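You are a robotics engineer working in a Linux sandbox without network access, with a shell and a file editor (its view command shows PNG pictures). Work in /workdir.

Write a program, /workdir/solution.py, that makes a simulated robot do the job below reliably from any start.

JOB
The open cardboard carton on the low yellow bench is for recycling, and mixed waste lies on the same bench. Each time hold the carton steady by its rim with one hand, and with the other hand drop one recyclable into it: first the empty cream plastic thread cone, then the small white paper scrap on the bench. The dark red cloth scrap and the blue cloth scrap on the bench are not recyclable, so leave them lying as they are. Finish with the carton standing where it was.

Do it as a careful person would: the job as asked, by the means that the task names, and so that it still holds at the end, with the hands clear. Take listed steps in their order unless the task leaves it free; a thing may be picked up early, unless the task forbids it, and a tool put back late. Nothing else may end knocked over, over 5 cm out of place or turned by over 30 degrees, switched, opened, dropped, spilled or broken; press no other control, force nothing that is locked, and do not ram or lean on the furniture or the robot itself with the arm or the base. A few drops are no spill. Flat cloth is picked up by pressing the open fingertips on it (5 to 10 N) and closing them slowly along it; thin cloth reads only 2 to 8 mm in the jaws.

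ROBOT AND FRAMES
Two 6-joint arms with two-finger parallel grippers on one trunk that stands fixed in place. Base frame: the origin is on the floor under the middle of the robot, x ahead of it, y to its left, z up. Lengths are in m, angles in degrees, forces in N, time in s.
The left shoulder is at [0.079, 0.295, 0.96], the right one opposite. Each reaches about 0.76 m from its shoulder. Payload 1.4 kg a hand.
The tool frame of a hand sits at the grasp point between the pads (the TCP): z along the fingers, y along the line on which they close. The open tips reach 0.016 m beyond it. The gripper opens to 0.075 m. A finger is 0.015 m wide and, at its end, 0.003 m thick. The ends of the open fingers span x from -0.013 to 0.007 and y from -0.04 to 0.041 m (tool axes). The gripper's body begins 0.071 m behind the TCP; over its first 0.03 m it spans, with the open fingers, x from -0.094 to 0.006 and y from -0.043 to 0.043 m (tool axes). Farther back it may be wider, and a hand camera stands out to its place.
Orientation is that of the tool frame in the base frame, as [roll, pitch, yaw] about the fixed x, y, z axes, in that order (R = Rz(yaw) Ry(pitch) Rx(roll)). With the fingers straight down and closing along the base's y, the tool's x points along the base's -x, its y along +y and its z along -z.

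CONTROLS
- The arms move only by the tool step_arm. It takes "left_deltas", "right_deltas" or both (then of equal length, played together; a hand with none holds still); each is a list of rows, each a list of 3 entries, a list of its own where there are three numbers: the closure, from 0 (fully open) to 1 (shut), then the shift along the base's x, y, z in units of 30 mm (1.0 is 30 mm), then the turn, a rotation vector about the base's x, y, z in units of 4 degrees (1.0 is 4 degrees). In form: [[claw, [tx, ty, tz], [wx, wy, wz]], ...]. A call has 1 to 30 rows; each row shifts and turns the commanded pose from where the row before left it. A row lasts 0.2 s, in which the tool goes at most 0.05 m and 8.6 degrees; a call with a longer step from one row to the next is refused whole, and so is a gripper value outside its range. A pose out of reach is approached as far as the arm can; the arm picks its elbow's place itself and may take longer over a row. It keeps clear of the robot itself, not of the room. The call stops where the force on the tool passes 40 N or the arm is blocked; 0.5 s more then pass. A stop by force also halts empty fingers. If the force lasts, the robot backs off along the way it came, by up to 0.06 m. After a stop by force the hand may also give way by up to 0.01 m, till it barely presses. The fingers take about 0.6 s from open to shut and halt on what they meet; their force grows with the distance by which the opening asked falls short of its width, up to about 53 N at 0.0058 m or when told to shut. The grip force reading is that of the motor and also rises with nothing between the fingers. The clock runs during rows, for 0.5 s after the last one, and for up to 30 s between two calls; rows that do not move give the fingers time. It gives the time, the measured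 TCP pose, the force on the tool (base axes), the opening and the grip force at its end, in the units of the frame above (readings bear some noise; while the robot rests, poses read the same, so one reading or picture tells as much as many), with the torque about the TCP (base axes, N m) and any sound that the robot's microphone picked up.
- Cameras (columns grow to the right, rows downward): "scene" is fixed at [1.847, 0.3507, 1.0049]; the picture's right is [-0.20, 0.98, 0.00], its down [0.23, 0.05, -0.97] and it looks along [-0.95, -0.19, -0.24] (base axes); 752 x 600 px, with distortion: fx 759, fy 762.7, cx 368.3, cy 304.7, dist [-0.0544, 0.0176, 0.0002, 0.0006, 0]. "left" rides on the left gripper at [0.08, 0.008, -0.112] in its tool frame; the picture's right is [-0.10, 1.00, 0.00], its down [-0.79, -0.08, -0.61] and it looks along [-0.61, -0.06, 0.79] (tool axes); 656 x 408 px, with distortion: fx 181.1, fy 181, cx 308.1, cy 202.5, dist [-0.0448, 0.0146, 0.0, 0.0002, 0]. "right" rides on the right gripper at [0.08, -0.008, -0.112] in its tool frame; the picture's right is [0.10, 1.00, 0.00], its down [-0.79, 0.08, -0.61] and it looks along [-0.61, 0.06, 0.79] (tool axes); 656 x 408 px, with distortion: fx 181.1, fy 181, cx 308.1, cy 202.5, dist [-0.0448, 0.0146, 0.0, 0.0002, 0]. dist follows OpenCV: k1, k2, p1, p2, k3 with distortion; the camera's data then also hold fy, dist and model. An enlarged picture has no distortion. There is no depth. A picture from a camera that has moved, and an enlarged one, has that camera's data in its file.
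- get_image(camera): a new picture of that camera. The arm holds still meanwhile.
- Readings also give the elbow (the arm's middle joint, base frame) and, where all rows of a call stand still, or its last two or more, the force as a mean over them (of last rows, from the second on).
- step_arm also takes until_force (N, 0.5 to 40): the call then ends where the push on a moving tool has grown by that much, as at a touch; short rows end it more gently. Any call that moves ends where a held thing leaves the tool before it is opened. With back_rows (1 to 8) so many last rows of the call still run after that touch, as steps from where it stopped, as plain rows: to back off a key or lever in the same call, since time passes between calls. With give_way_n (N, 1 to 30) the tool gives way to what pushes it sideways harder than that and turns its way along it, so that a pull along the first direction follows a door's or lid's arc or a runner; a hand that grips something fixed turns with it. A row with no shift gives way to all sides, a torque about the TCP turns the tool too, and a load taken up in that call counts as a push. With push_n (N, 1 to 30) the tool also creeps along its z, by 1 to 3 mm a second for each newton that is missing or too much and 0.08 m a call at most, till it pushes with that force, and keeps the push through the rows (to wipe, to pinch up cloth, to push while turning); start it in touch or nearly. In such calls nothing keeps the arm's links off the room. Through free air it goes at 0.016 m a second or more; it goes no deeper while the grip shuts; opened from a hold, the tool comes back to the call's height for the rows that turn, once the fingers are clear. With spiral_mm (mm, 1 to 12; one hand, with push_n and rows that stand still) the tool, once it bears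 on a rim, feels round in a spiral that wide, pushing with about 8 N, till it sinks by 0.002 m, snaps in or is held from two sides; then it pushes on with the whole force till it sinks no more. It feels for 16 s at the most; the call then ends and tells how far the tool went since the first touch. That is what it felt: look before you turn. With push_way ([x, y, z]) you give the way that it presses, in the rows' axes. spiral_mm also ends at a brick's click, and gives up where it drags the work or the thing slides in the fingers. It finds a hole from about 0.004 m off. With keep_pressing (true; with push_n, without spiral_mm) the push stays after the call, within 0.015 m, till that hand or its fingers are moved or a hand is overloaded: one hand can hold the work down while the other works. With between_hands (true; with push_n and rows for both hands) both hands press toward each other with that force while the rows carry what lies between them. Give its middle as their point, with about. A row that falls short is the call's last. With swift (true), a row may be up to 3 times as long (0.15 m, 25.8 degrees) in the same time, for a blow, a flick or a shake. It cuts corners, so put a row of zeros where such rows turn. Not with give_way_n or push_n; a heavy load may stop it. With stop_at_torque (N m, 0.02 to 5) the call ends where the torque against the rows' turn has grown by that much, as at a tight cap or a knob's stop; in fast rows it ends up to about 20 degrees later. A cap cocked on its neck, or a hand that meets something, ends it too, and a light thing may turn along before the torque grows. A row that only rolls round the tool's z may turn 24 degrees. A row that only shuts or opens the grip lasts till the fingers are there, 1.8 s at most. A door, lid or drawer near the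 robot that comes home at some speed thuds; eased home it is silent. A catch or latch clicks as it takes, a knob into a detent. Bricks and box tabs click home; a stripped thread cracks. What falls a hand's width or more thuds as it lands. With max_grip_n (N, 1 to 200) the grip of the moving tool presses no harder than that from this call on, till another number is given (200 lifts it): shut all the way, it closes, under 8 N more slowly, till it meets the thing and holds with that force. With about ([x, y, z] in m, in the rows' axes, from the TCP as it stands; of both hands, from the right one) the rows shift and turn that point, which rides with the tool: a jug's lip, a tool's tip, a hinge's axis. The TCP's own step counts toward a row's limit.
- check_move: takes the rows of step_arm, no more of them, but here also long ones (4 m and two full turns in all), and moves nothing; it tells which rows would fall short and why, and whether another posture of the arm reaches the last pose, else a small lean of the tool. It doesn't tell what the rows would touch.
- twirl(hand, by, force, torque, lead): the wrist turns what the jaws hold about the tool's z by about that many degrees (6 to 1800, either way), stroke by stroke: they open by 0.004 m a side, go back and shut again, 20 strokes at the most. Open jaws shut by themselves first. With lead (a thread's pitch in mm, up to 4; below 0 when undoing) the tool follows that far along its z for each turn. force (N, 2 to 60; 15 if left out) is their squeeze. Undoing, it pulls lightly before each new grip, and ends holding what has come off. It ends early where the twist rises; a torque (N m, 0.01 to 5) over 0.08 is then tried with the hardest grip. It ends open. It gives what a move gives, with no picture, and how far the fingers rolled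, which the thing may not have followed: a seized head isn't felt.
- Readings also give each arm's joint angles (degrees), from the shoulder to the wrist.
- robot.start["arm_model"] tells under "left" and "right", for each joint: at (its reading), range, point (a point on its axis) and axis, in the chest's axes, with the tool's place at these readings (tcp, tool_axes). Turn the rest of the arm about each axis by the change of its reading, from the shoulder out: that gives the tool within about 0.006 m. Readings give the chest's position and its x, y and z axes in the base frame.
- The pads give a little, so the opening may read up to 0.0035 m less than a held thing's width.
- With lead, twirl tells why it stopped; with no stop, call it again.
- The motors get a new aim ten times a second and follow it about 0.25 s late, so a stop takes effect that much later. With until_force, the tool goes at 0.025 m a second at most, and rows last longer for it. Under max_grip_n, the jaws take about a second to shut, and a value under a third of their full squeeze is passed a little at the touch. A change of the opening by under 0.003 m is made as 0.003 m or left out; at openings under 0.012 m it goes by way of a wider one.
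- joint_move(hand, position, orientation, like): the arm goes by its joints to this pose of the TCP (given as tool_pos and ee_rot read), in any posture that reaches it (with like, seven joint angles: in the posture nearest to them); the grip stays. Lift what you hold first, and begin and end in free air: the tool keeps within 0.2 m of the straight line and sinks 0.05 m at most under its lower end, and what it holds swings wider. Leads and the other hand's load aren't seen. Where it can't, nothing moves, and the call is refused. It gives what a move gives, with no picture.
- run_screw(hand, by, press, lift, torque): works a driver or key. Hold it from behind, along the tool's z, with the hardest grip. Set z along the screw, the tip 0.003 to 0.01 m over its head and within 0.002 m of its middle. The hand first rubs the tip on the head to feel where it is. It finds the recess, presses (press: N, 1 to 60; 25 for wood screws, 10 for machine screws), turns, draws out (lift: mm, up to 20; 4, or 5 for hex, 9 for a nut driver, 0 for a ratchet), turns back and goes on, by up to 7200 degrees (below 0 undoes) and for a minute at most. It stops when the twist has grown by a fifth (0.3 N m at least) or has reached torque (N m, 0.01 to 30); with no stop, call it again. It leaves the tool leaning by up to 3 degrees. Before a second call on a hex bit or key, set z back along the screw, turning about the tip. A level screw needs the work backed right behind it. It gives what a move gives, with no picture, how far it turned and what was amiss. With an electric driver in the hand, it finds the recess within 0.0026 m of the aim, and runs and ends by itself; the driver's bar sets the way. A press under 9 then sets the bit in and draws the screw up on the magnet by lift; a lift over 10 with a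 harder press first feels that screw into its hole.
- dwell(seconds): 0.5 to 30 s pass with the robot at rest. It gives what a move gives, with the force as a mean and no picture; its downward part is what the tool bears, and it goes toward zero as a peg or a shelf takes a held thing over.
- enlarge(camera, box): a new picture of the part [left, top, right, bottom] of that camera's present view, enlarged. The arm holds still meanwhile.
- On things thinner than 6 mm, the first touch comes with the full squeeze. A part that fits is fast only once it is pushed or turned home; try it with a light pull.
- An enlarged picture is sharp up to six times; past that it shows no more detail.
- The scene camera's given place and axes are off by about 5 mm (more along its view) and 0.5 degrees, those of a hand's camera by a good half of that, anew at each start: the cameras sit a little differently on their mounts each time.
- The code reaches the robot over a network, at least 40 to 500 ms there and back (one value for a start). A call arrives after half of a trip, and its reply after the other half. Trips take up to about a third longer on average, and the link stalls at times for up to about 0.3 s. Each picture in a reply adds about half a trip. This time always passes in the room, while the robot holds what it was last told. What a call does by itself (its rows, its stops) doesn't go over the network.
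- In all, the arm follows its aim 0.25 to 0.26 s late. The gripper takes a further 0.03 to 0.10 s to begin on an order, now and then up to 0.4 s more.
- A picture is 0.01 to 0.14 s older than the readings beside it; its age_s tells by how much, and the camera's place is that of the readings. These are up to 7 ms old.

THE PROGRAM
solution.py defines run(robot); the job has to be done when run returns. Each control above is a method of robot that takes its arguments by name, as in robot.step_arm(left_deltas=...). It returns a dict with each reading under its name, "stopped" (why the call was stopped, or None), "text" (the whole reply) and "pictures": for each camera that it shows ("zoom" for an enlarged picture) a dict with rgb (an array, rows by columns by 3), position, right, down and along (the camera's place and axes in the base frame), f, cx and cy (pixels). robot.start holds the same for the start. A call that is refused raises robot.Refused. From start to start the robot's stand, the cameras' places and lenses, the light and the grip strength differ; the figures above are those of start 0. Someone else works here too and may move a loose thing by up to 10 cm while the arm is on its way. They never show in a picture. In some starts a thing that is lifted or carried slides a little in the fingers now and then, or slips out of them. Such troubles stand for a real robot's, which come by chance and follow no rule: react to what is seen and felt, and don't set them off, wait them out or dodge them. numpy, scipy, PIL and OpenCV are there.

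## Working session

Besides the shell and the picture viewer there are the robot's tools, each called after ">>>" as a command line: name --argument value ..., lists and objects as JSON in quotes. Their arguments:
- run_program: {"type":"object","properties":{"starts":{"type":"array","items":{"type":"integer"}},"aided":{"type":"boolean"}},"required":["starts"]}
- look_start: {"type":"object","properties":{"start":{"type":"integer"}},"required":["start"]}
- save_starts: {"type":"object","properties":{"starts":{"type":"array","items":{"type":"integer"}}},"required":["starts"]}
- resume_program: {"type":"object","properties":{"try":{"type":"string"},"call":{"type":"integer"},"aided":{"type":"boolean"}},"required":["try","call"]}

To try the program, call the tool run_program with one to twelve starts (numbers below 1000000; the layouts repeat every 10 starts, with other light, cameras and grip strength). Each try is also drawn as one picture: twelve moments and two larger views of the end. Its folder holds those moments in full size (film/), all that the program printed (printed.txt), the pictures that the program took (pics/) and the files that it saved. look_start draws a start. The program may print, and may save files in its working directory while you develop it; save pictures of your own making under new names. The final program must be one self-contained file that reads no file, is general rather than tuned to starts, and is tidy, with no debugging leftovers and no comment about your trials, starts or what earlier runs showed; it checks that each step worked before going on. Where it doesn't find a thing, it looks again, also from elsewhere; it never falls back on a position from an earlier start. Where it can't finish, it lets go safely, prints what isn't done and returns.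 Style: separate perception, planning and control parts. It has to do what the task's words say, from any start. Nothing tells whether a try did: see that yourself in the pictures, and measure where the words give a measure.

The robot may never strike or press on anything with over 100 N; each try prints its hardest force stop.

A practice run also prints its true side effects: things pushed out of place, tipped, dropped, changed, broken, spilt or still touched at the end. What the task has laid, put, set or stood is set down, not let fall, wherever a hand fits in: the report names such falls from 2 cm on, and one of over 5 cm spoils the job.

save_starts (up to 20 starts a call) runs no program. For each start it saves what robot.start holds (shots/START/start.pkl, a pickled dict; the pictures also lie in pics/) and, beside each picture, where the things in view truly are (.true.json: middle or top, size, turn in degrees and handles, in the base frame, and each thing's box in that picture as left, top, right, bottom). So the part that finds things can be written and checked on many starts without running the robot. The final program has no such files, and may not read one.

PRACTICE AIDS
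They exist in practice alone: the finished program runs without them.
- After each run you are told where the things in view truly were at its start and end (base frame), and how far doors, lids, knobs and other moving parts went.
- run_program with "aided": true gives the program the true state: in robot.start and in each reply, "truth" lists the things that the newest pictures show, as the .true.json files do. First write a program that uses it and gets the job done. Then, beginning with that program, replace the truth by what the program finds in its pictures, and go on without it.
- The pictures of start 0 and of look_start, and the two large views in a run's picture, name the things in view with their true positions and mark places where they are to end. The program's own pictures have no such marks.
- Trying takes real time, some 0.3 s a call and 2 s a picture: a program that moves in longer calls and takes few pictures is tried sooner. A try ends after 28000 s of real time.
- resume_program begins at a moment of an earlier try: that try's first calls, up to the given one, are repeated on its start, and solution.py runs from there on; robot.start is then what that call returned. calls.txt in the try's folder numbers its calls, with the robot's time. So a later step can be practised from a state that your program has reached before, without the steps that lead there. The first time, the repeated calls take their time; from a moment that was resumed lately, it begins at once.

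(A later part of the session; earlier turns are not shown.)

```bash
cd /workdir && cat dev/p3_things.py
```

```text
class TopView:
    """An area and a border round it, redrawn from straight above as if all lay at one height."""

    def __init__(self, view, area, height, cell=0.0015):
        xs, ys = (np.arange(-side / 2 - 0.03, side / 2 + 0.03, cell) for side in area.size)
        self.points = area.pose.place(np.stack(np.broadcast_arrays(xs[:, None], ys, 0.0), axis=-1))
        self.points[..., 2] = height
        pixels = view.project(self.points)
        self.cell = cell
        self.log = np.log(pick(view.rgb, pixels) + 3)
        self.seen = view.shows(pixels) & ~behind_carton(view.camera.origin, self.points, 0.003)
        if area is CARTON_FLOOR:
            self.seen &= area.holds(self.points)
        else:
            self.seen &= ~CARTON_FLOOR.holds(self.points, CARTON_WALL)
        self.within = self.seen & area.holds(self.points, 0.005)

    def blobs(self, mask, smallest, largest):
        """The connected parts of a mask whose areas (square metres) lie in a range."""
        mask = cv2.morphologyEx((mask & self.seen).astype(np.uint8), cv2.MORPH_OPEN, np.ones((3, 3)))
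        count, labels, stats, _ = cv2.connectedComponentsWithStats(mask)
        blobs = [labels == i for i in range(1, count)
                 if smallest < stats[i, cv2.CC_STAT_AREA] * self.cell ** 2 < largest]
        return [blob for blob in blobs if self.within[blob].mean() > 0.5]

    def distance_to(self, mask):
        return self.cell * cv2.distanceTransform((~mask).astype(np.uint8), cv2.DIST_L2, 3)

    def around(self, blob):
        distance = self.distance_to(blob)
        return self.seen & (distance > 0.004) & (distance < 0.012)


def yellowness(log_rgb):
    return (log_rgb[..., 0] + log_rgb[..., 1]) / 2 - log_rgb[..., 2]


def find_bench(views):
    """The pose of the bench's top: the rectangle of its size that holds the most yellow."""
    cell, span = 0.004, 1.2
    votes = 0
    for view in views:
        top = TopView(view, Area(CARTON_FLOOR.pose, (span, span)), 0.0, cell)
        votes = votes + top.seen * np.where(yellowness(top.log) > 0.25, 1.0, -0.5)
    middle = len(votes) / 2
    fits = []
    for heading in np.arange(-90.0, 90.0):
        warp = cv2.getRotationMatrix2D((middle, middle), -heading, 1)
        share = cv2.blur(cv2.warpAffine(votes, warp, votes.shape),
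                         (round(BENCH_LENGTH / cell), round(BENCH_DEPTH / cell)), borderType=cv2.BORDER_CONSTANT)
        centre = (np.array(np.unravel_index(share.argmax(), share.shape)) - middle) * cell
        fits.append((share.max(), heading, centre))
    share, heading, centre = max(fits, key=lambda fit: fit[0])
    if share < 0.3:
        return None
    return Pose(turn("z", heading) @ np.r_[centre, 0], turn("z", heading))


@dataclass
class Thing:
    """A loose thing. A cone's pose is at its foot, z along its axis; a scrap's is under its middle."""
    name: str
    pose: Pose

    @property
    def upright(self):
        return self.pose.axes[2, 2] > 0.9

    @property
    def middle(self):
        return self.pose.place([0, 0, (CONE_HEIGHT if self.name == CONE else PAPER_HEIGHT) / 2])

    def angle_to(self, other):
        """By how many degrees another sighting of the same thing is turned."""
        if self.name == CONE:
            return np.degrees(np.arccos(np.clip(self.pose.axes[:, 2] @ other.pose.axes[:, 2], -1, 1)))
        return angle_gap(heading_of(self.pose.axes[:, 0]) - heading_of(other.pose.axes[:, 0]), 90)

    @property
    def balls(self):
        if self.name == CONE:
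            heights = np.linspace(0.018, CONE_HEIGHT - 0.01, 6)
            return place_balls(self.pose, np.array([[0, 0, z, cone_radius(z) + 0.002] for z in heights]))
        corners = itertools.product((-0.01, 0.01), repeat=2)
        return place_balls(self.pose, np.array([[x, y, 0.002, 0.01] for x, y in corners]))


def cone_radius(height):
    return CONE_FOOT_RADIUS + (CONE_TOP_RADIUS - CONE_FOOT_RADIUS) * height / CONE_HEIGHT


def find_standing_cone(view, area):
    """A standing cone shows a cream ring round a dark hole at the height of its top."""
    top = TopView(view, area, CONE_HEIGHT)
    angles = np.radians(np.arange(0, 360, 20))

    def circle(image, beyond_top):
        shifts = np.c_[np.cos(angles), np.sin(angles)] * (CONE_TOP_RADIUS + beyond_top) / top.cell
        return np.array([cv2.warpAffine(image, np.c_[np.eye(2), shift], image.shape[::-1],
                                        borderMode=cv2.BORDER_REPLICATE) for shift in shifts])

    blue = np.ascontiguousarray(top.log[..., 2])
    ring = np.maximum(circle(blue, -0.0005), circle(blue, -0.002))
    over_hole = np.percentile(ring - circle(blue, -0.008), 15, axis=0)
    over_outside = np.percentile(ring - np.minimum(circle(blue, 0.005), circle(blue, 0.009)), 25, axis=0)
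    tinted = np.interp(np.percentile(circle(yellowness(top.log), -0.001), 25, axis=0), (0.04, 0.1), (0, 1))
    in_full_view = top.within & (top.distance_to(~top.seen) > CONE_TOP_RADIUS)
    score = np.sqrt(np.maximum(over_hole, 0) * np.maximum(over_outside, 0)) * tinted * in_full_view
    best = np.unravel_index(score.argmax(), score.shape)
    if score[best] < 0.28:
        return None
    near = (score > 0.8 * score[best]) & (np.linalg.norm(top.points - top.points[best], axis=-1) < 0.01)
    return Thing(CONE, Pose(top.points[near].mean(0) * [1, 1, 0], np.eye(3)))


def find_lying_cone(view, area):
    """A fallen cone shows as a tapering cream patch with other colours all round it."""
    top = TopView(view, area, cone_radius(CONE_HEIGHT / 2), cell=0.003)
    if top.within.sum() < 200:
        return None
    log_rgb = np.log(cv2.GaussianBlur(view.rgb, (0, 0), 0.8) + 3)
    lit = log_rgb[..., 2] > np.median(top.log[top.within][:, 2]) - 0.5
    cream = (lit * np.interp(yellowness(log_rgb), (0.09, 0.13, 0.25, 0.33), (0, 1, 1, 0))).astype(np.float32)

    def creamness(points):
        pixels = view.project(points)
        seen = view.shows(pixels) & ~behind_carton(view.camera.origin, points, 0.003)
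        return np.where(seen, pick(cream, pixels), 0.3)

    spots = top.points[top.within & (cv2.blur(creamness(top.points), (7, 7)) > 0.5)]
    if not len(spots):
        return None
    stations = np.linspace(-0.45, 0.45, 10)[:, None] * CONE_HEIGHT
    ends = np.array([[-0.66], [-0.6], [0.58], [0.64]]) * CONE_HEIGHT
    radii = cone_radius(stations + CONE_HEIGHT / 2)
    dip = np.degrees(np.arctan((CONE_FOOT_RADIUS - CONE_TOP_RADIUS) / CONE_HEIGHT))
    found = []
    for heading in range(0, 360, 6):
        axes = turn("z", heading) @ turn("y", 90 + dip)
        axis = axes[:, 2]
        line = spots[:, None] + stations * axis
        across = unit(np.cross(axis, line - view.camera.origin))
        inside = [line + side * (radii - 0.005) * across for side in (-1, 0, 1)]
        outside = [line + side * (radii + 0.005) * across for side in (-1, 1)] + [spots[:, None] + ends * axis] * 2
        score = creamness(np.hstack(inside)).mean(1) - creamness(np.hstack(outside)).mean(1)
        found.append((score.max(), Pose(spots[score.argmax()] - axis * CONE_HEIGHT / 2, axes)))
    score, pose = max(found, key=lambda pair: pair[0])
    return Thing(CONE, pose) if score > 0.62 else None


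def find_paper(view, area):
    """The paper is a small colourless patch, no darker than the yellow or brown ground round it."""
    top = TopView(view, area, PAPER_HEIGHT / 2)
    yellow = yellowness(top.log)
    found = []
    for blob in top.blobs(yellow < 0.16, 0.35 * PAPER_SIZE ** 2, 2.2 * PAPER_SIZE ** 2):
        around = top.around(blob)
        ground = around & (yellow > 0.16)
        if ground.sum() < max(0.6 * around.sum(), 40):
            continue
        lightness = (np.median(top.log[blob], axis=0) - np.median(top.log[ground], axis=0))[:2].mean()
        centre, sides, heading = cv2.minAreaRect(top.points[blob][:, :2].astype(np.float32))
        if lightness > -0.1 and max(sides) < 1.8 * PAPER_SIZE and np.median(yellow[blob]) < 0.1:
            found.append((lightness, Thing(PAPER, Pose(np.r_[centre, 0], turn("z", heading)))))
    return max(found, key=lambda pair: pair[0])[1] if found else None


def find_cloths(view, area):
    """The cloth scraps are small patches, darker than the ground round them and not yellow."""
    top = TopView(view, area, PAPER_HEIGHT / 2)
    cloths = []
    for blob in top.blobs(top.log[..., 1] - top.log[..., 2] < 0.15, 0.0004, 0.003):
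        around = top.around(blob)
        compact = np.ptp(top.points[blob], axis=0).max() < 0.07
        if compact and around.any() and np.median(top.log[blob][:, 1]) < np.median(top.log[around][:, 1]) - 0.2:
            cloths.append(Thing("cloth", Pose(top.points[blob].mean(0) * [1, 1, 0], np.eye(3))))
    return cloths


def find_thing(name, view, area):
    if name == PAPER:
        return find_paper(view, area)
    return find_standing_cone(view, area) or find_lying_cone(view, area)
```

```bash
cd /workdir && cat dev/p4_plan.py
```

```text
# ----------------------------------------------------------------------------- planning

class Setback(Exception):
    """A step that did not work; the message says why."""


class Arm:
    """Kinematics of one arm, in the base frame."""

    ELBOW, LEAST_BEND, LIMIT_MARGIN = 2, 22.0, 4.0

    def __init__(self, start, side):
        model = start["arm_model"][side]
        chest = Pose(np.array(start["chest position"]), np.array(start["chest axes"]).T)
        self.real = np.linalg.norm(model["axis"], axis=1) > 0.5
        self.rest = np.radians(model["at"])[self.real]
        limits = np.array(model["range"])[self.real] + [self.LIMIT_MARGIN, -self.LIMIT_MARGIN]
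        self.limits = np.radians(limits).T
        self.points = chest.place(model["point"])[self.real]
        self.axes = unit(np.array(model["axis"]) @ chest.axes.T)[self.real]
        tool_axes = Rotation.from_matrix(np.array(model["tool_axes"]).T).as_matrix()
        self.tool = chest @ Pose(np.array(model["tcp"]), tool_axes)

    def forward(self, joints):
        """The tool's pose, and each joint's point and axis."""
        link = Pose(np.zeros(3), np.eye(3))
        points, axes = [], []
        for point, axis, angle in zip(self.points, self.axes, joints - self.rest):
            points.append(link.place(point))
            axes.append(link.axes @ axis)
            spin = cv2.Rodrigues(axis * angle)[0]
            link = link @ Pose(point - spin @ point, spin)
        return link @ self.tool, np.array(points), np.array(axes)

    def solve(self, target, joints, least_bend=LEAST_BEND):
        """Joints near the given ones that reach a pose with the elbow still bent, or None."""
        for _ in range(20):
            tool, points, axes = self.forward(joints)
            error = np.r_[target.origin - tool.origin, 0.3 * cv2.Rodrigues(target.axes @ tool.axes.T)[0][:, 0]]
            if np.linalg.norm(error) < 5e-4:
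                return joints if joints[self.ELBOW] > np.radians(least_bend) else None
            slopes = np.r_[np.cross(axes, tool.origin - points).T, 0.3 * axes.T]
            change = np.linalg.solve(slopes.T @ slopes + 1e-4 * np.eye(len(joints)), slopes.T @ error)
            joints = np.clip(joints + change * 0.35 / max(0.35, np.abs(change).max()), *self.limits)
        return None

    def balls(self, joints):
        """Balls along the forearm and the wrist."""
        elbow, wrist, motor, neck = self.forward(joints)[1][self.ELBOW:]
        centres = np.r_[np.linspace(elbow, wrist, 6), [motor, neck]]
        return np.c_[centres, [0.04] * 5 + [0.047, 0.04, 0.037]]


def tool_axes(heading, tilt, lean=0.0):
    """Fingers down, then tilted ahead, leant sideways and turned to a heading (degrees)."""
    return turn("z", heading) @ turn("x", lean) @ turn("y", -tilt) @ np.diag([-1.0, 1.0, -1.0])


def backed_off(pose, distance):
    return pose.shifted(-distance * pose.axes[:, 2])


class Sheets:
    """Flat rectangles, each given by a corner and its two sides."""

    def __init__(self, panels):
        corners, first, second = np.swapaxes(panels, 0, 1)
        self.axes = unit(np.array([first, second, np.cross(first, second)]))
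        self.middles = (self.axes * (corners + (first + second) / 2)).sum(-1, keepdims=True)
        self.half_sizes = np.linalg.norm([first, second, 0 * first], axis=-1, keepdims=True) / 2

    def distance(self, points):
        beyond = np.maximum(np.abs(self.axes @ points.T - self.middles) - self.half_sizes, 0)
        return np.sqrt((beyond ** 2).sum(0).min(0))


def bench_panels(bench):
    """The posts and bars of the rails at the bench's ends, and beyond them the limits of free space."""
    near = -BENCH_DEPTH / 2 - 0.01
    frame = [(near, -2 * near, RAIL_HEIGHT - RAIL_TUBE, RAIL_TUBE),
             (near, RAIL_TUBE + 0.01, 0, RAIL_HEIGHT), (-near, -RAIL_TUBE - 0.01, 0, RAIL_HEIGHT)]
    sheets = [(beyond, *part) for beyond in (0, RAIL_TUBE) for part in frame] + [(0.05, -0.5, 1.0, 0, 2 * RAIL_HEIGHT)]
    return np.array([[bench.place([x, end * (BENCH_LENGTH / 2 + beyond), 0]) * [1, 1, 0] + z * UP,
                      depth * bench.axes[:, 0], height * UP]
                     for end in (1, -1) for beyond, x, depth, z, height in sheets])


@dataclass
class Option:
    """A pose for a hand, its opening there, the pose it comes from, and how awkward it is."""
    pose: Pose
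    opening: float
    entry: Pose
    cost: float

    def shifted(self, offset):
        return Option(self.pose.shifted(offset), self.opening, self.entry.shifted(offset), self.cost)

    @property
    def halfway(self):
        return Pose((self.pose.origin + self.entry.origin) / 2, self.pose.axes)


class Planner:
    """Chooses poses and routes for one hand, in the carton's frame."""

    LEAST_GAP, WIDEST_SWING = 0.003, 125

    def __init__(self, arm, joints, fit, bench, obstacles):
        self.arm, self.joints, self.fit, self.bench, self.obstacles = arm, joints, fit, bench, obstacles
        self.sheets = Sheets(np.concatenate([PANELS, bench_panels(bench.pose)]))
        self.from_base = fit.carton.inverse()
        self.shoulder = self.from_base.place(arm.points[0])

    def bearing(self, point):
        return heading_of(point - self.shoulder)

    def gaps(self, centres, radii):
        """How far each of these balls is from the nearest obstacle."""
        points = centres.reshape(-1, 3)
        to_balls = (cdist(self.obstacles[:, :3], points) - self.obstacles[:, 3:]).min(0)
        return np.minimum(self.sheets.distance(points), to_balls).reshape(centres.shape[:-1]) - radii

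    def hand_gaps(self, poses, balls):
        centres = np.array([pose.place(balls[:, :3]) for pose in poses])
        camera_heights = np.array([pose.place(CAMERA_BALLS[-1, :3])[2] for pose in poses]) - CAMERA_BALLS[-1, 3]
        return np.minimum(self.gaps(centres, balls[:, 3]).min(1), camera_heights)

    def link_gap(self, joints):
        links = place_balls(self.from_base, self.arm.balls(joints))
        return self.gaps(links[:, :3], links[:, 3]).min()

    def reaches(self, poses, least_bend=Arm.LEAST_BEND):
        """Whether the arm can pass through these poses with its links clear."""
        joints = self.joints
        least = min(0.0, self.link_gap(joints) - 0.002)
        for pose in poses:
            joints = self.arm.solve(self.fit.as_read(pose), joints, least_bend)
            if joints is None or self.link_gap(joints) < least:
                return False
        return True

    @staticmethod
    def crowding(gaps):
        return 10 * np.exp(-np.maximum(gaps, -0.02) / 0.008)

    def ranked(self, options, balls_for):
        """The options that are clear of everything, from the best mix of ease and room to spare on."""
        balls_for = functools.cache(balls_for)
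        waiting = []
        for number, option in enumerate(sorted(options, key=lambda option: option.cost)):
            while waiting and waiting[0][0] <= option.cost:
                yield heapq.heappop(waiting)[-1]
            gap = self.hand_gaps([option.entry, option.halfway, option.pose], balls_for(option.opening)).min()
            if gap > self.LEAST_GAP:
                heapq.heappush(waiting, (option.cost + self.crowding(gap), number, option))
        yield from (entry[-1] for entry in sorted(waiting))

    def choose(self, options, balls_for, purpose):
        for option in self.ranked(options, balls_for):
            if self.reaches([option.pose, option.entry]):
                return option
        raise Setback(f"there is no clear pose within reach to {purpose}")

    def viewpoint(self, point):
        options = []
        for tilt, back, rise in itertools.product(range(0, 45, 5), (0, 0.03, 0.06), (0, 0.05)):
            ahead = self.from_base.axes[:, 0]
            pose = Pose(point - back * ahead + rise * UP, self.from_base.axes @ tool_axes(0, tilt))
            options.append(Option(pose, JAW_SPAN, pose, tilt / 15 + back / 0.04 + rise / 0.05))
        return self.choose(options, hand_balls, "look at the bench").pose

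    def rim_hold(self):
        """Astride the top of the long wall on this arm's side, toward the end that is nearer."""
        end, side = np.sign(self.shoulder[:2])
        depth = 0.018
        thickness = CARTON_WALL
        if side < 0:
            thickness += FLAP_GAP + depth * LONG_FLAP_OUT / LONG_FLAP_DOWN
        across = side * (CARTON_WIDTH / 2 - CARTON_WALL + thickness / 2)
        options = []
        for from_end, tilt in itertools.product((0.036, 0.045, 0.06, 0.08), range(0, 45, 5)):
            axes = tool_axes(0 if end < 0 else 180, tilt)
            tips = np.array([end * (CARTON_LENGTH / 2 - from_end), across, CARTON_HEIGHT - depth])
            pose = Pose(tips - axes @ FINGERTIPS, axes)
            options.append(Option(pose, RIM_OPENING, pose.shifted(0.05 * UP), abs(tilt - 25) / 20 + from_end / 0.02))
        return self.choose(options, hand_balls, "hold the rim")

    def grasp(self, thing):
        if thing.name == PAPER:
            options = [*self.paper_grasps(thing), *self.paper_presses(thing)]
        elif thing.upright:
            options = self.standing_cone_grasps(thing)
        else:
            options = self.lying_cone_grasps(thing)
        return self.choose(options, hand_balls, f"take the {thing.name}")

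    def swing(self, heading, point):
        """How far a heading is from the way in which the arm points at that place."""
        return angle_gap(heading - self.bearing(point))

    def standing_cone_grasps(self, cone):
        bearing = self.bearing(cone.pose.origin)
        for swing, tilt, lean, below_top, opening in itertools.product(
                range(-90, 91, 15), range(10, 62, 7), (0, -5, 5, -12, 12), (0.035, 0.027, 0.018), (0.07, 0.06, 0.052)):
            axes = tool_axes(bearing + swing, tilt, lean)
            pose = Pose(cone.pose.origin + (CONE_HEIGHT - below_top) * UP + 0.002 * axes[:, 0], axes)
            play = opening - 2 * cone_radius(CONE_HEIGHT - below_top - FINGERTIPS[2])
            cost = (abs(swing) / 120 + ((tilt - 31) / 14) ** 2 + abs(lean) / 6 + (0.035 - below_top) / 0.01
                    + 0.025 / play)
            yield Option(pose, opening, backed_off(pose, 0.025).shifted(0.06 * UP), cost)

    def lying_cone_grasps(self, cone):
        along = heading_of(cone.pose.axes[:, 2])
        for flip, askew, tilt, lean, (share, opening) in itertools.product(
                (0, 180), range(-36, 37, 12), range(-50, 71, 10), range(-30, 31, 10),
                ((0.5, 0.075), (0.5, 0.065), (0.3, 0.075), (0.7, 0.06), (0.8, 0.07))):
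            heading = along + flip + askew
            axes = tool_axes(heading, tilt, lean)
            pose = Pose(cone.pose.place([0, 0, share * CONE_HEIGHT]) + 0.003 * axes[:, 0], axes)
            lowest = pose.place([FINGERTIPS + [0, side * opening / 2, 0] for side in (1, -1)])[:, 2].min()
            pose = pose.shifted(max(0, 0.006 - lowest) * UP)
            swing = self.swing(heading, pose.origin)
            play = opening - 2 * cone_radius(share * CONE_HEIGHT) - 0.0005 * abs(askew)
            if swing < self.WIDEST_SWING and play > 0.01:
                cost = (swing / 90 + (askew / 15) ** 2 + abs(tilt) / 50 + (lean / 15) ** 2 + abs(share - 0.5) / 0.2
                        + 0.025 / play)
                yield Option(pose, opening, backed_off(pose, 0.07), cost)

    def paper_grasps(self, paper):
        square = heading_of(paper.pose.axes[:, 0])
        for flip, askew, tilt, opening in itertools.product(
                range(0, 360, 90), range(-27, 28, 9), range(-45, 60, 6), (0.06, 0.05)):
            heading = square + flip + askew
            axes = tool_axes(heading, tilt)
            pose = Pose(paper.pose.origin - axes @ FINGERTIPS, axes)
            swing = self.swing(heading, pose.origin)
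            cost = swing / 120 + (askew / 12) ** 2 + abs(tilt - 15) / 30 + (0.06 - opening) / 0.015
            if swing < self.WIDEST_SWING:
                yield Option(pose, opening, backed_off(pose, 0.06), cost)

    def paper_presses(self, paper):
        """For places too tight for the open hand: the shut fingertips on top of the paper."""
        bearing = self.bearing(paper.middle)
        for swing, tilt, lean in itertools.product(range(-90, 91, 15), range(-20, 51, 10), range(-35, 36, 7)):
            axes = tool_axes(bearing + swing, tilt, lean)
            pose = Pose(paper.pose.origin + PAPER_HEIGHT * UP - axes @ FINGERTIPS, axes)
            cost = 4 + abs(swing) / 120 + abs(tilt - 15) / 40 + abs(lean) / 20
            yield Option(pose, 0.0, backed_off(pose, 0.08), cost)

    def clearing(self, paper, press):
        """Where the pressing hand, straightening on the way, can slide the paper to have room round it."""
        options = []
        for distance, way, tilt in itertools.product((0.04, 0.06, 0.08), range(0, 360, 15), (0, 15, 30)):
            trail = paper.middle + np.linspace(0.02, distance, 5)[:, None] * turn("z", way)[:, 0]
            axes = tool_axes(heading_of(press.pose.axes[:, 1]) - 90, tilt)
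            pose = Pose(trail[-1] - axes @ FINGERTIPS, axes)
            cost = distance / 0.08 + self.crowding(self.gaps(trail, PAPER_SIZE / 2).min()) + self.exposure([pose])[0]
            options.append(Option(pose, 0.0, backed_off(pose, 0.08), cost))
        roomy = self.hand_gaps([option.pose for option in options], hand_balls(JAW_SPAN))
        for option, gap in zip(options, roomy):
            option.cost += self.crowding(gap)
        return self.choose(options, hand_balls, "slide the paper scrap to")

    def release(self, opening, load, contents):
        """Over a free part of the carton's floor, with the load (balls in the tool frame) as far in as it goes."""
        options = []
        for x, y, swing, tilt, height in itertools.product(
                np.arange(-0.06, 0.09, 0.02), np.arange(-0.03, 0.04, 0.015), range(-50, 51, 25), range(7, 65, 8),
                (-0.02, 0.0, 0.025, 0.05, 0.08)):
            point = np.array([x, y, CARTON_HEIGHT + height])
            pose = Pose(point, tool_axes(self.bearing(point) + swing, tilt))
            carried = pose.place(load[:, :3])
            middle, lowest = carried.mean(0), (carried[:, 2] - load[:, 3]).min()
            if not CARTON_FLOOR.holds(middle, -0.028) or lowest > CARTON_HEIGHT + 0.03:
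                continue
            well_in = lowest < CARTON_HEIGHT - 0.005 and CARTON_FLOOR.holds(carried, -0.012 - load[:, 3]).all()
            over_others = sum(np.exp(-(np.linalg.norm((thing.middle - middle)[:2]) / 0.025) ** 2) for thing in contents)
            cost = (height / 0.06 + abs(y) / 0.06 + abs(x) / 0.2 + (swing / 50) ** 2 + (tilt / 70) ** 2
                    + 2.5 * over_others + 3 * (not well_in))
            options.append(Option(pose, opening, pose.shifted((CARTON_HEIGHT + 0.03 - lowest) * UP), cost))
        balls = np.concatenate([hand_balls(min(opening + RELEASE_SLACK, JAW_SPAN)), load])
        return self.choose(options, lambda _: balls, "let go over the carton")

    @staticmethod
    def detours(start, goal, stride):
        """Ways from start to goal that rise, cross and sink, some with a step aside at either end."""
        asides = stride * np.array([(0, 0, 0), (-1, 0, 0), (0, 1, 0), (0, -1, 0), (2, 0, 0)])
        firsts, lasts = ([end.shifted(aside) for aside in asides] + [backed_off(end, 0.05)] for end in (start, goal))
        higher = max(start.origin[2], goal.origin[2])
        heights = {higher, higher + 0.02} | {max(higher, CARTON_HEIGHT + over) for over in (0.05, 0.11, 0.18)}
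        for height, first, last in itertools.product(sorted(heights), firsts, lasts):
            up, over = (pose.shifted((height - pose.origin[2]) * UP) for pose in (first, last))
            yield [up, over, goal]
            yield [Pose(up.origin, goal.axes), over, goal]
            yield [first, up, over, last, goal]

    def exposure(self, poses):
        """High where a thing that slips from the hand might fall off the bench."""
        return 6 * np.exp(-np.maximum(self.bench.depth([pose.origin for pose in poses]), 0) / 0.04)

    def route(self, start, goal, opening, load):
        """Poses to pass on the way from start to goal, going over whatever lies between."""
        balls = np.concatenate([hand_balls(opening), load])
        straight = between([start, goal], 0.015, 6.0)
        if self.hand_gaps(straight, balls).min() > 0.025 and self.reaches(straight[::2], least_bend=10):
            return [goal]
        least = min(self.LEAST_GAP, self.hand_gaps([start], balls)[0] - 0.002)
        for stride in (0.03, 0.06, 0.09):
            rated = []
            for stops in [[goal], *self.detours(start, goal, stride)]:
                poses = between([start] + stops, 0.015, 6.0)
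                gaps = self.hand_gaps(poses, balls)
                if gaps.min() > least:
                    costs = 0.5 + self.crowding(gaps) + (self.exposure(poses) if len(load) else 0)
                    rated.append((costs.sum(), stops, poses))
            for _, stops, poses in sorted(rated, key=lambda entry: entry[0]):
                if self.reaches(poses[::2], least_bend=10):
                    return stops
        raise Setback("there is no clear way for the hand")


def between(stops, longest_shift, widest_turn):
    """Poses in even steps through the stops, leaving out the first."""
    poses = []
    for start, end in zip(stops, stops[1:]):
        shift, spin = start.way_to(end)
        count = int(np.ceil(max(np.linalg.norm(shift) / longest_shift, np.linalg.norm(spin) / widest_turn) - 1e-6))
        shares = np.arange(1, count + 1)[:, None] / max(count, 1)
        poses += [Pose(start.origin + share * shift, cv2.Rodrigues(np.radians(share * spin))[0] @ start.axes)
                  for share in shares]
    return poses or [stops[-1]]
```

```bash
cd /workdir && cat dev/p5_ctrl.py
```

```text
# ------------------------------------------------------------------------------ control

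class Hand:
    """One arm with its gripper and camera. Poses given to it are true ones, in the carton's frame."""

    FIRST_SPREAD = np.array([0.05, 0.05, 0.015, 10.0, 4.0, 4.0, 4.0])
    MOVED_SPREAD = np.array([0.05, 0.05, 0.008, 10.0, 2.0, 2.0, 1.0])
    TRACK_SPREAD = np.array([0.008, 0.008, 0.006, 0.2, 1.5, 1.5, 1.5])

    def __init__(self, robot, side, readings):
        """`readings` is shared by both hands, and brought up to date by every call."""
        self.robot, self.side, self.readings = robot, side, readings
        self.arm = Arm(robot.start, side)
        self.home = self.aim = self.read_pose
        self.closure = 0.0
        self.fit = None
        picture = robot.start["pictures"][side]
        self.gains = white_balance(picture)
        self.finger_views = []
        self.mount = np.zeros(3)

    def reading(self, name):
        return np.array(self.readings[f"{self.side}_{name}"])

    @property
    def read_pose(self):
        axes = Rotation.from_euler("xyz", self.reading("ee_rot"), degrees=True).as_matrix()
        return Pose(self.reading("tool_pos"), axes)

    @property
    def pose(self):
        return self.fit.truly(self.read_pose)

    @property
    def opening(self):
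        return float(self.reading("grip_width"))

    @property
    def joints(self):
        return np.radians(self.reading("joint angles"))[self.arm.real]

    @property
    def balls(self):
        """Hand and forearm as balls in the base frame."""
        pose = self.fit.carton @ self.pose if self.fit else self.read_pose
        return np.concatenate([place_balls(pose, hand_balls(self.opening)), self.arm.balls(self.joints)])

    def photograph(self):
        """A new view, its camera in the base frame and the hand's own outline marked as hidden."""
        view = View(self.robot.get_image(camera=self.side)["pictures"][self.side], self.gains)
        tool = self.read_pose
        if self.opening > JAW_SPAN - 0.001 and len(self.finger_views) < 3:
            self.finger_views.append(view.seen_from(tool.inverse() @ view.camera))
            self.mount = mount_offset(self.finger_views)
        view.camera = view.camera.shifted(tool.axes @ self.mount)
        view.cover(place_balls(tool, np.concatenate([finger_balls(self.opening), PALM_BALLS])))
        return view

    def look(self, search=False):
        """Take a picture and find the carton in it. Gives the view in the carton's frame, or None."""
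        view, pivot = self.photograph(), self.read_pose.origin
        if self.fit is None:
            fit = search_carton(view, pivot, np.zeros(3), self.FIRST_SPREAD)
        else:
            fit = track_carton(view, pivot, self.fit.state, self.TRACK_SPREAD)
            if fit.quality < GOOD_FIT and search:
                fit = search_carton(view, pivot, self.fit.state[4:], self.MOVED_SPREAD)
        if fit is None or fit.quality < FAIR_FIT:
            return None
        self.fit = fit
        return view.seen_from(fit.truly(view.camera, pivot))

    def play(self, rows, **options):
        """Run rows of step_arm; gives why they were stopped, or None."""
        for first in range(0, len(rows), 30):
            reply = self.robot.step_arm(**{f"{self.side}_deltas": rows[first:first + 30]}, **options)
            self.readings.update(reply)
            if reply["stopped"]:
                self.aim = self.read_pose
                return reply["stopped"]
        return None

    def still_rows(self, count):
        return [[self.closure, [0, 0, 0], [0, 0, 0]]] * count

    def steer(self, aims, speed):
        """Lead the commanded pose through these base-frame poses."""
        rows = []
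        for pose in between([self.aim] + aims, 0.2 * speed, 6.0):
            shift, spin = self.aim.way_to(pose)
            rows.append([self.closure, (shift / 0.03).tolist(), (spin / 4).tolist()])
            self.aim = pose
        stopped = self.play(rows)
        if stopped:
            raise Setback(f"the {self.side} arm was stopped: {stopped}")

    def move(self, stops, speed=0.12):
        self.steer([self.fit.as_read(stop) for stop in stops], speed)

    def settle(self, pose, tolerance=0.0025):
        """Go to a pose, then take up what the soft joints leave over."""
        self.move([pose], speed=0.06)
        for _ in range(4):
            error = self.fit.as_read(pose).origin - self.read_pose.origin
            if np.linalg.norm(error) < tolerance:
                return
            if np.linalg.norm(error) > 0.025:
                raise Setback(f"the {self.side} hand does not get to where it is sent")
            self.steer([self.aim.shifted(0.8 * error)], 0.03)

    def touch_down(self, pose):
        """Sink in short steps, steering toward a pose, until the fingertips come to rest there."""
        step = 0.004
        for _ in range(9):
            before = self.read_pose.origin
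            error = self.fit.as_read(pose).origin - before
            self.steer([self.aim.shifted([*0.7 * error[:2], -step])], 0.03)
            if before[2] - self.read_pose.origin[2] < 0.4 * step and self.pose.distance(pose) < 0.007:
                return
        raise Setback(f"the {self.side} fingertips do not come to rest where they should")

    def slide(self, pose):
        """Go to a pose with the command as far beyond it as it is now, so that the push is kept."""
        self.steer([self.fit.as_read(pose).shifted(self.aim.origin - self.read_pose.origin)], 0.03)

    def set_jaws(self, opening, **options):
        closure = float(np.clip(1 - opening / JAW_SPAN, 0, 1))
        if closure != self.closure:
            self.closure = closure
            self.play(self.still_rows(2), **options)

    def grip(self, name):
        self.set_jaws(0.0, max_grip_n=GRIP_FORCE[name])
        self.wait(0.5)

    def pinch_wall(self):
        """Under a force limit thin card would first get the full squeeze, so close on it by width alone."""
        for _ in range(3):
            self.set_jaws(CARTON_WALL + 0.01, max_grip_n=200)
            self.set_jaws(CARTON_WALL / 2)
            self.wait(0.5)
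            if 0.6 < self.reading("grip_force") / GRIP_FORCE[RIM] < 2:
                return
        self.grip(RIM)

    def grips(self, name):
        thinnest, thickest = GRIP_WIDTHS[name]
        return thinnest < self.opening < thickest and self.reading("grip_force") > 1.2

    def check_grip(self, name):
        if not self.grips(name):
            raise Setback(f"the {name} is not in the {self.side} hand")

    def wait(self, seconds):
        self.readings.update(self.robot.dwell(seconds=seconds))
```

```bash
cd /workdir && cat dev/p6_job.py
```

```text
class Overview:
    """The fixed camera, which tells whether the carton has moved."""

    FIRST_SPREAD = np.array([0.05, 0.05, 0.015, 10.0, 0.5, 0.5, 0.5])
    TRACK_SPREAD = np.array([0.02, 0.02, 0.0002, 5.0, 0.01, 0.01, 0.01])

    def __init__(self, robot):
        self.robot = robot
        picture = robot.start["pictures"]["scene"]
        self.gains = white_balance(picture)
        view = View(picture, self.gains)
        self.first = self.fit = search_carton(view, view.camera.origin, np.zeros(3), self.FIRST_SPREAD)

    def carton_change(self):
        """The change of the carton's x, y, z and heading since the last look; zero if it can't be seen."""
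        if self.fit is None:
            return np.zeros(4)
        view = View(self.robot.get_image(camera="scene")["pictures"]["scene"], self.gains)
        last = self.fit.state
        fit = track_carton(view, view.camera.origin, last, self.TRACK_SPREAD)
        if fit.quality < GOOD_FIT:
            fit = search_carton(view, view.camera.origin, last[4:], self.FIRST_SPREAD)
        self.fit = fit or self.fit
        return (self.fit.state - last)[:4]

    def carton_in_place(self):
        self.carton_change()
        return self.fit is None or not exceeds(self.fit.state - self.first.state, 0.025, 10)


def exceeds(change, distance, degrees):
    return np.linalg.norm(change[:2]) > distance or abs(change[3]) > degrees


class Job:
    """The sequence of steps, each checked before the next."""

    ATTEMPTS = 7
    NO_LOAD = np.zeros((0, 4))

    # Places to look from, for a hand on the carton's +y side; the other hand mirrors them.
    PARKED = (-0.07, 0.17, 0.34)
    OVER_BENCH = (PARKED, (-0.1, 0.2, 0.25), (0.06, 0.19, 0.30))
    OVER_CARTON = ((-0.01, 0.02, 0.28), (0.08, 0.0, 0.3), (-0.05, -0.02, 0.34))

    def __init__(self, robot):
        readings = dict(robot.start)
        self.hands = [Hand(robot, side, readings) for side in ("left", "right")]
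        self.overview = Overview(robot)
        self.troubles = (Setback, robot.Refused)
        self.bench = None
        self.holder = None
        self.grasp, self.load = None, self.NO_LOAD
        self.contents, self.cloths = [], []
        self.to_do = [CONE, PAPER]

    def other(self, hand):
        return self.hands[1 - self.hands.index(hand)]

    def side_of(self, hand):
        """1 for the hand on the carton's +y side, -1 for the other."""
        offset = hand.arm.points[0] - self.other(hand).arm.points[0]
        return np.sign(offset @ hand.fit.carton.axes[:, 1])

    def bench_top(self, hand):
        return Area(hand.fit.carton.inverse() @ self.bench, (BENCH_DEPTH, BENCH_LENGTH))

    def planner(self, hand, things=()):
        other_arm = place_balls(hand.fit.carton.inverse(), self.other(hand).balls) + [0, 0, 0, 0.005]
        obstacles = np.concatenate([other_arm] + [thing.balls for thing in things])
        return Planner(hand.arm, hand.joints, hand.fit, self.bench_top(hand), obstacles)

    def travel(self, hand, goal, things=(), load=NO_LOAD):
        hand.move(self.planner(hand, things).route(hand.pose, goal, hand.opening, load))

    def go_to_lookout(self, hand, place):
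        if hand is self.holder:
            self.let_go_of_rim()
        goal = self.planner(hand).viewpoint(np.array(place) * [1, self.side_of(hand), 1])
        if hand.pose.distance(goal) > 0.025:
            self.travel(hand, goal)
        hand.set_jaws(JAW_SPAN)

    def park(self, hand):
        self.go_to_lookout(hand, self.PARKED)

    def look(self, hand, search=False):
        view = hand.look(search)
        if view is None and self.carton_moved():
            view = hand.look(search)
        return view

    def carton_moved(self):
        """Check with the fixed camera; if the carton has moved, both hands take that over."""
        change = self.overview.carton_change()
        moved = exceeds(change, 0.012, 3)
        if moved:
            for hand in self.hands:
                hand.fit.state[:4] += change
        return moved

    def survey(self):
        """Find the carton with each hand, and the bench round it."""
        views = []
        for hand in self.hands:
            inward = -np.sign(hand.arm.points[0][1])
            view = hand.look()
            for offset in ((0.06, 0, 0), (0.06, -0.05 * inward, 0.03), (-0.04, 0, 0.03)):
                if view is None:
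                    hand.steer([hand.home.shifted(offset)], 0.1)
                    view = hand.look()
            if view is None:
                raise Setback(f"the {hand.side} camera does not find the carton")
            if self.overview.fit is not None:
                excess = hand.fit.state[3] - self.overview.fit.state[3]
                hand.fit.state[[3, 6]] -= excess if abs(excess) < 10 else 0
            views.append(view)
        bench = find_bench(views) or find_bench([view for view in map(self.look, self.hands) if view] + views)
        if bench is None:
            raise Setback("the bench is not found")
        self.bench = self.hands[0].fit.carton @ bench

    def look_for(self, name, hand, place):
        """The thing as seen from one lookout, or None."""
        inside = place in self.OVER_CARTON
        if inside:
            self.park(self.other(hand))
        self.go_to_lookout(hand, place)
        view = self.look(hand, search=True)
        thing = view and find_thing(name, view, CARTON_FLOOR if inside else self.bench_top(hand))
        if inside:
            self.park(hand)
        elif thing:
            self.cloths = find_cloths(view, self.bench_top(hand))
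        return thing

    def search(self, name, first_hand, lookouts):
        """Look for a thing with each hand, taking turns between the given series of lookouts."""
        hands = (first_hand, self.other(first_hand))
        for place in itertools.chain(*zip(*lookouts)):
            for hand in hands[::-1] if place in self.OVER_CARTON else hands:
                with contextlib.suppress(*self.troubles):
                    thing = self.look_for(name, hand, place)
                    if thing:
                        return thing
        return None

    def sight_rim(self, hand, expected):
        seen = self.look(hand, search=True) and hand.fit.quality >= GOOD_FIT
        if not seen or hand.pose.distance(expected) > 0.03:
            raise Setback("the carton's rim is not seen where it should be")

    def hold_rim(self, hand):
        if hand is self.holder and hand.grips(RIM):
            return
        self.park(self.holder or self.other(hand))
        for _ in range(3):
            hold = self.planner(hand).rim_hold()
            hand.set_jaws(hold.opening)
            self.travel(hand, hold.entry)
            if not self.carton_moved():
                break
        self.sight_rim(hand, hold.entry)
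        self.holder = hand
        hand.move([hold.entry])
        hand.settle(hold.pose, 0.004)
        self.sight_rim(hand, hold.pose)
        hand.settle(hold.pose, 0.002)
        if self.side_of(hand) > 0:
            hand.pinch_wall()
        else:
            hand.grip(RIM)
        hand.check_grip(RIM)
        self.undo_push(hand)

    def undo_push(self, hand):
        """If the closing fingers have pushed the carton aside, take it back."""
        change = self.overview.carton_change()
        if 0.008 < np.linalg.norm(change[:2]) < RIM_OPENING / 2:
            hand.settle(hand.pose.shifted(-change[:3] @ hand.fit.carton.axes))
            self.overview.carton_change()

    def let_go_of_rim(self):
        hand, self.holder = self.holder, None
        hand.set_jaws(RIM_OPENING)
        hand.move([hand.pose.shifted(0.06 * UP)], 0.06)

    def sight(self, hand, name):
        """The thing as the hand now sees it on the bench; the cloths near it are noted too."""
        view = self.look(hand)
        thing = view and find_thing(name, view, self.bench_top(hand))
        if not thing:
            raise Setback(f"the {name} is no longer seen where it was")
        self.cloths = find_cloths(view, self.bench_top(hand))
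        return thing

    def reach_for(self, hand, thing):
        """Bring the open hand before the thing, following it if it is moved meanwhile."""
        if not thing.upright:
            with contextlib.suppress(Setback):
                self.go_to_lookout(hand, (thing.middle[0], abs(thing.middle[1]), CARTON_HEIGHT))
            thing = self.sight(hand, thing.name)
        for _ in range(4):
            grasp = self.planner(hand, self.cloths).grasp(thing)
            hand.set_jaws(grasp.opening)
            self.travel(hand, grasp.entry, [thing])
            self.grasp = grasp
            seen = self.sight(hand, thing.name)
            shift = seen.middle - thing.middle
            grasp = grasp.shifted(shift)
            same_way = seen.angle_to(thing) < 10
            clear = self.planner(hand, self.cloths).hand_gaps([grasp.pose], hand_balls(grasp.opening))[0] > 0
            thing = seen
            if np.linalg.norm(shift) < 0.012 and same_way and clear:
                self.grasp = grasp
                hand.move([grasp.entry])
                return thing
        raise Setback(f"the {thing.name} does not stay in one place")

    def straddle_paper(self, hand, paper):
        """Set the open fingertips on the bench, one at each side of the paper."""
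        hand.move([self.grasp.pose.shifted(0.016 * UP)], 0.06)
        seen = self.sight(hand, PAPER)
        if np.linalg.norm(seen.middle - paper.middle) > 0.015:
            raise Setback("the paper scrap is not under the fingers")
        self.grasp = self.grasp.shifted(seen.middle - paper.middle)
        hand.touch_down(self.grasp.pose)
        return seen

    def draw_out(self, hand, paper):
        """Press the shut fingertips on the paper and slide it out of a tight place."""
        clearing = self.planner(hand, self.cloths).clearing(paper, self.grasp)
        hand.move([backed_off(self.grasp.pose, 0.016)], 0.06)
        hand.touch_down(self.grasp.pose)
        self.grasp = clearing
        hand.slide(clearing.pose)
        hand.move([clearing.entry], 0.06)
        return self.sight(hand, PAPER)

    def pick_up(self, hand, thing):
        thing = self.reach_for(hand, thing)
        if not self.grasp.opening:
            thing = self.reach_for(hand, self.draw_out(hand, thing))
        if not self.grasp.opening:
            raise Setback("the open hand does not fit where it lies")
        if thing.name == PAPER:
            thing = self.straddle_paper(hand, thing)
        else:
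            hand.settle(self.grasp.pose)
        hand.grip(thing.name)
        hand.check_grip(thing.name)
        self.load = place_balls(hand.pose.inverse(), thing.balls)
        hand.move([self.grasp.halfway], 0.05)
        hand.check_grip(thing.name)

    def drop_in(self, hand, name):
        release = self.planner(hand).release(hand.opening, self.load, self.contents)
        self.travel(hand, release.entry, load=self.load)
        hand.settle(release.pose, 0.006)
        hand.check_grip(name)
        self.holder.check_grip(RIM)
        hand.set_jaws(hand.opening + RELEASE_SLACK)
        hand.wait(1.5)
        hand.move([release.entry])

    def free_hand(self, hand, name):
        """After a setback: set down what the hand still holds, open it and draw it back."""
        hand.wait(1.5)
        if self.grasp is None:
            return
        if hand.grips(name):
            self.travel(hand, self.grasp.halfway, load=self.load)
            hand.settle(self.grasp.pose, 0.006)
        if self.grasp.pose.distance(hand.pose) < self.grasp.pose.distance(self.grasp.entry):
            hand.set_jaws(self.grasp.opening)
            hand.move([self.grasp.entry], 0.06)

    def recycle(self, name):
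        """Bring one thing into the carton, starting over until it is seen there."""
        picker = self.hands[name == CONE]
        lookouts, fell_in = [self.OVER_BENCH], False
        for attempt in itertools.count():
            thing = self.search(name, picker, lookouts)
            if thing is None and fell_in:
                print(f"The {name} fell into the carton's mouth, but is not seen on its floor.")
                return
            if thing is None:
                raise Setback(f"the {name} is not found")
            if CARTON_FLOOR.holds(thing.middle):
                self.contents.append(thing)
                return
            if attempt == self.ATTEMPTS:
                raise Setback(f"the {name} could not be brought into the carton")
            picker = max(self.hands, key=lambda hand: self.side_of(hand) * thing.middle[1])
            self.grasp = None
            try:
                self.hold_rim(self.other(picker))
                self.pick_up(picker, thing)
                self.drop_in(picker, name)
            except self.troubles as trouble:
                print(f"Starting over with the {name}: {trouble}.")
                self.free_hand(picker, name)
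            fell_in = CARTON_FLOOR.holds(picker.pose.origin, -0.015)
            first = attempt % len(self.OVER_BENCH)
            over_bench = self.OVER_BENCH[first:] + self.OVER_BENCH[:first]
            lookouts = [self.OVER_CARTON, over_bench] if fell_in else [over_bench, self.OVER_CARTON]

    def withdraw(self):
        """Take both hands clear of the carton, letting go of its rim."""
        for hand in sorted(self.hands, key=lambda hand: hand is self.holder):
            loaded = hand is not self.holder and any(map(hand.grips, self.to_do))
            try:
                if loaded:
                    raise Setback("it has found no place to set down what it holds")
                if self.bench is not None:
                    self.park(hand)
            except self.troubles as trouble:
                print(f"The {hand.side} hand is not drawn back: {trouble}.")

    def run(self):
        try:
            self.survey()
            while self.to_do:
                self.recycle(self.to_do[0])
                self.to_do.pop(0)
        except self.troubles as trouble:
            print(f"Stopped, because {trouble}. Not in the carton: the {' and the '.join(self.to_do)}.")
        self.withdraw()
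        if not self.overview.carton_in_place():
            print("The carton does not stand where it was at the start.")


def run(robot):
    Job(robot).run()
```

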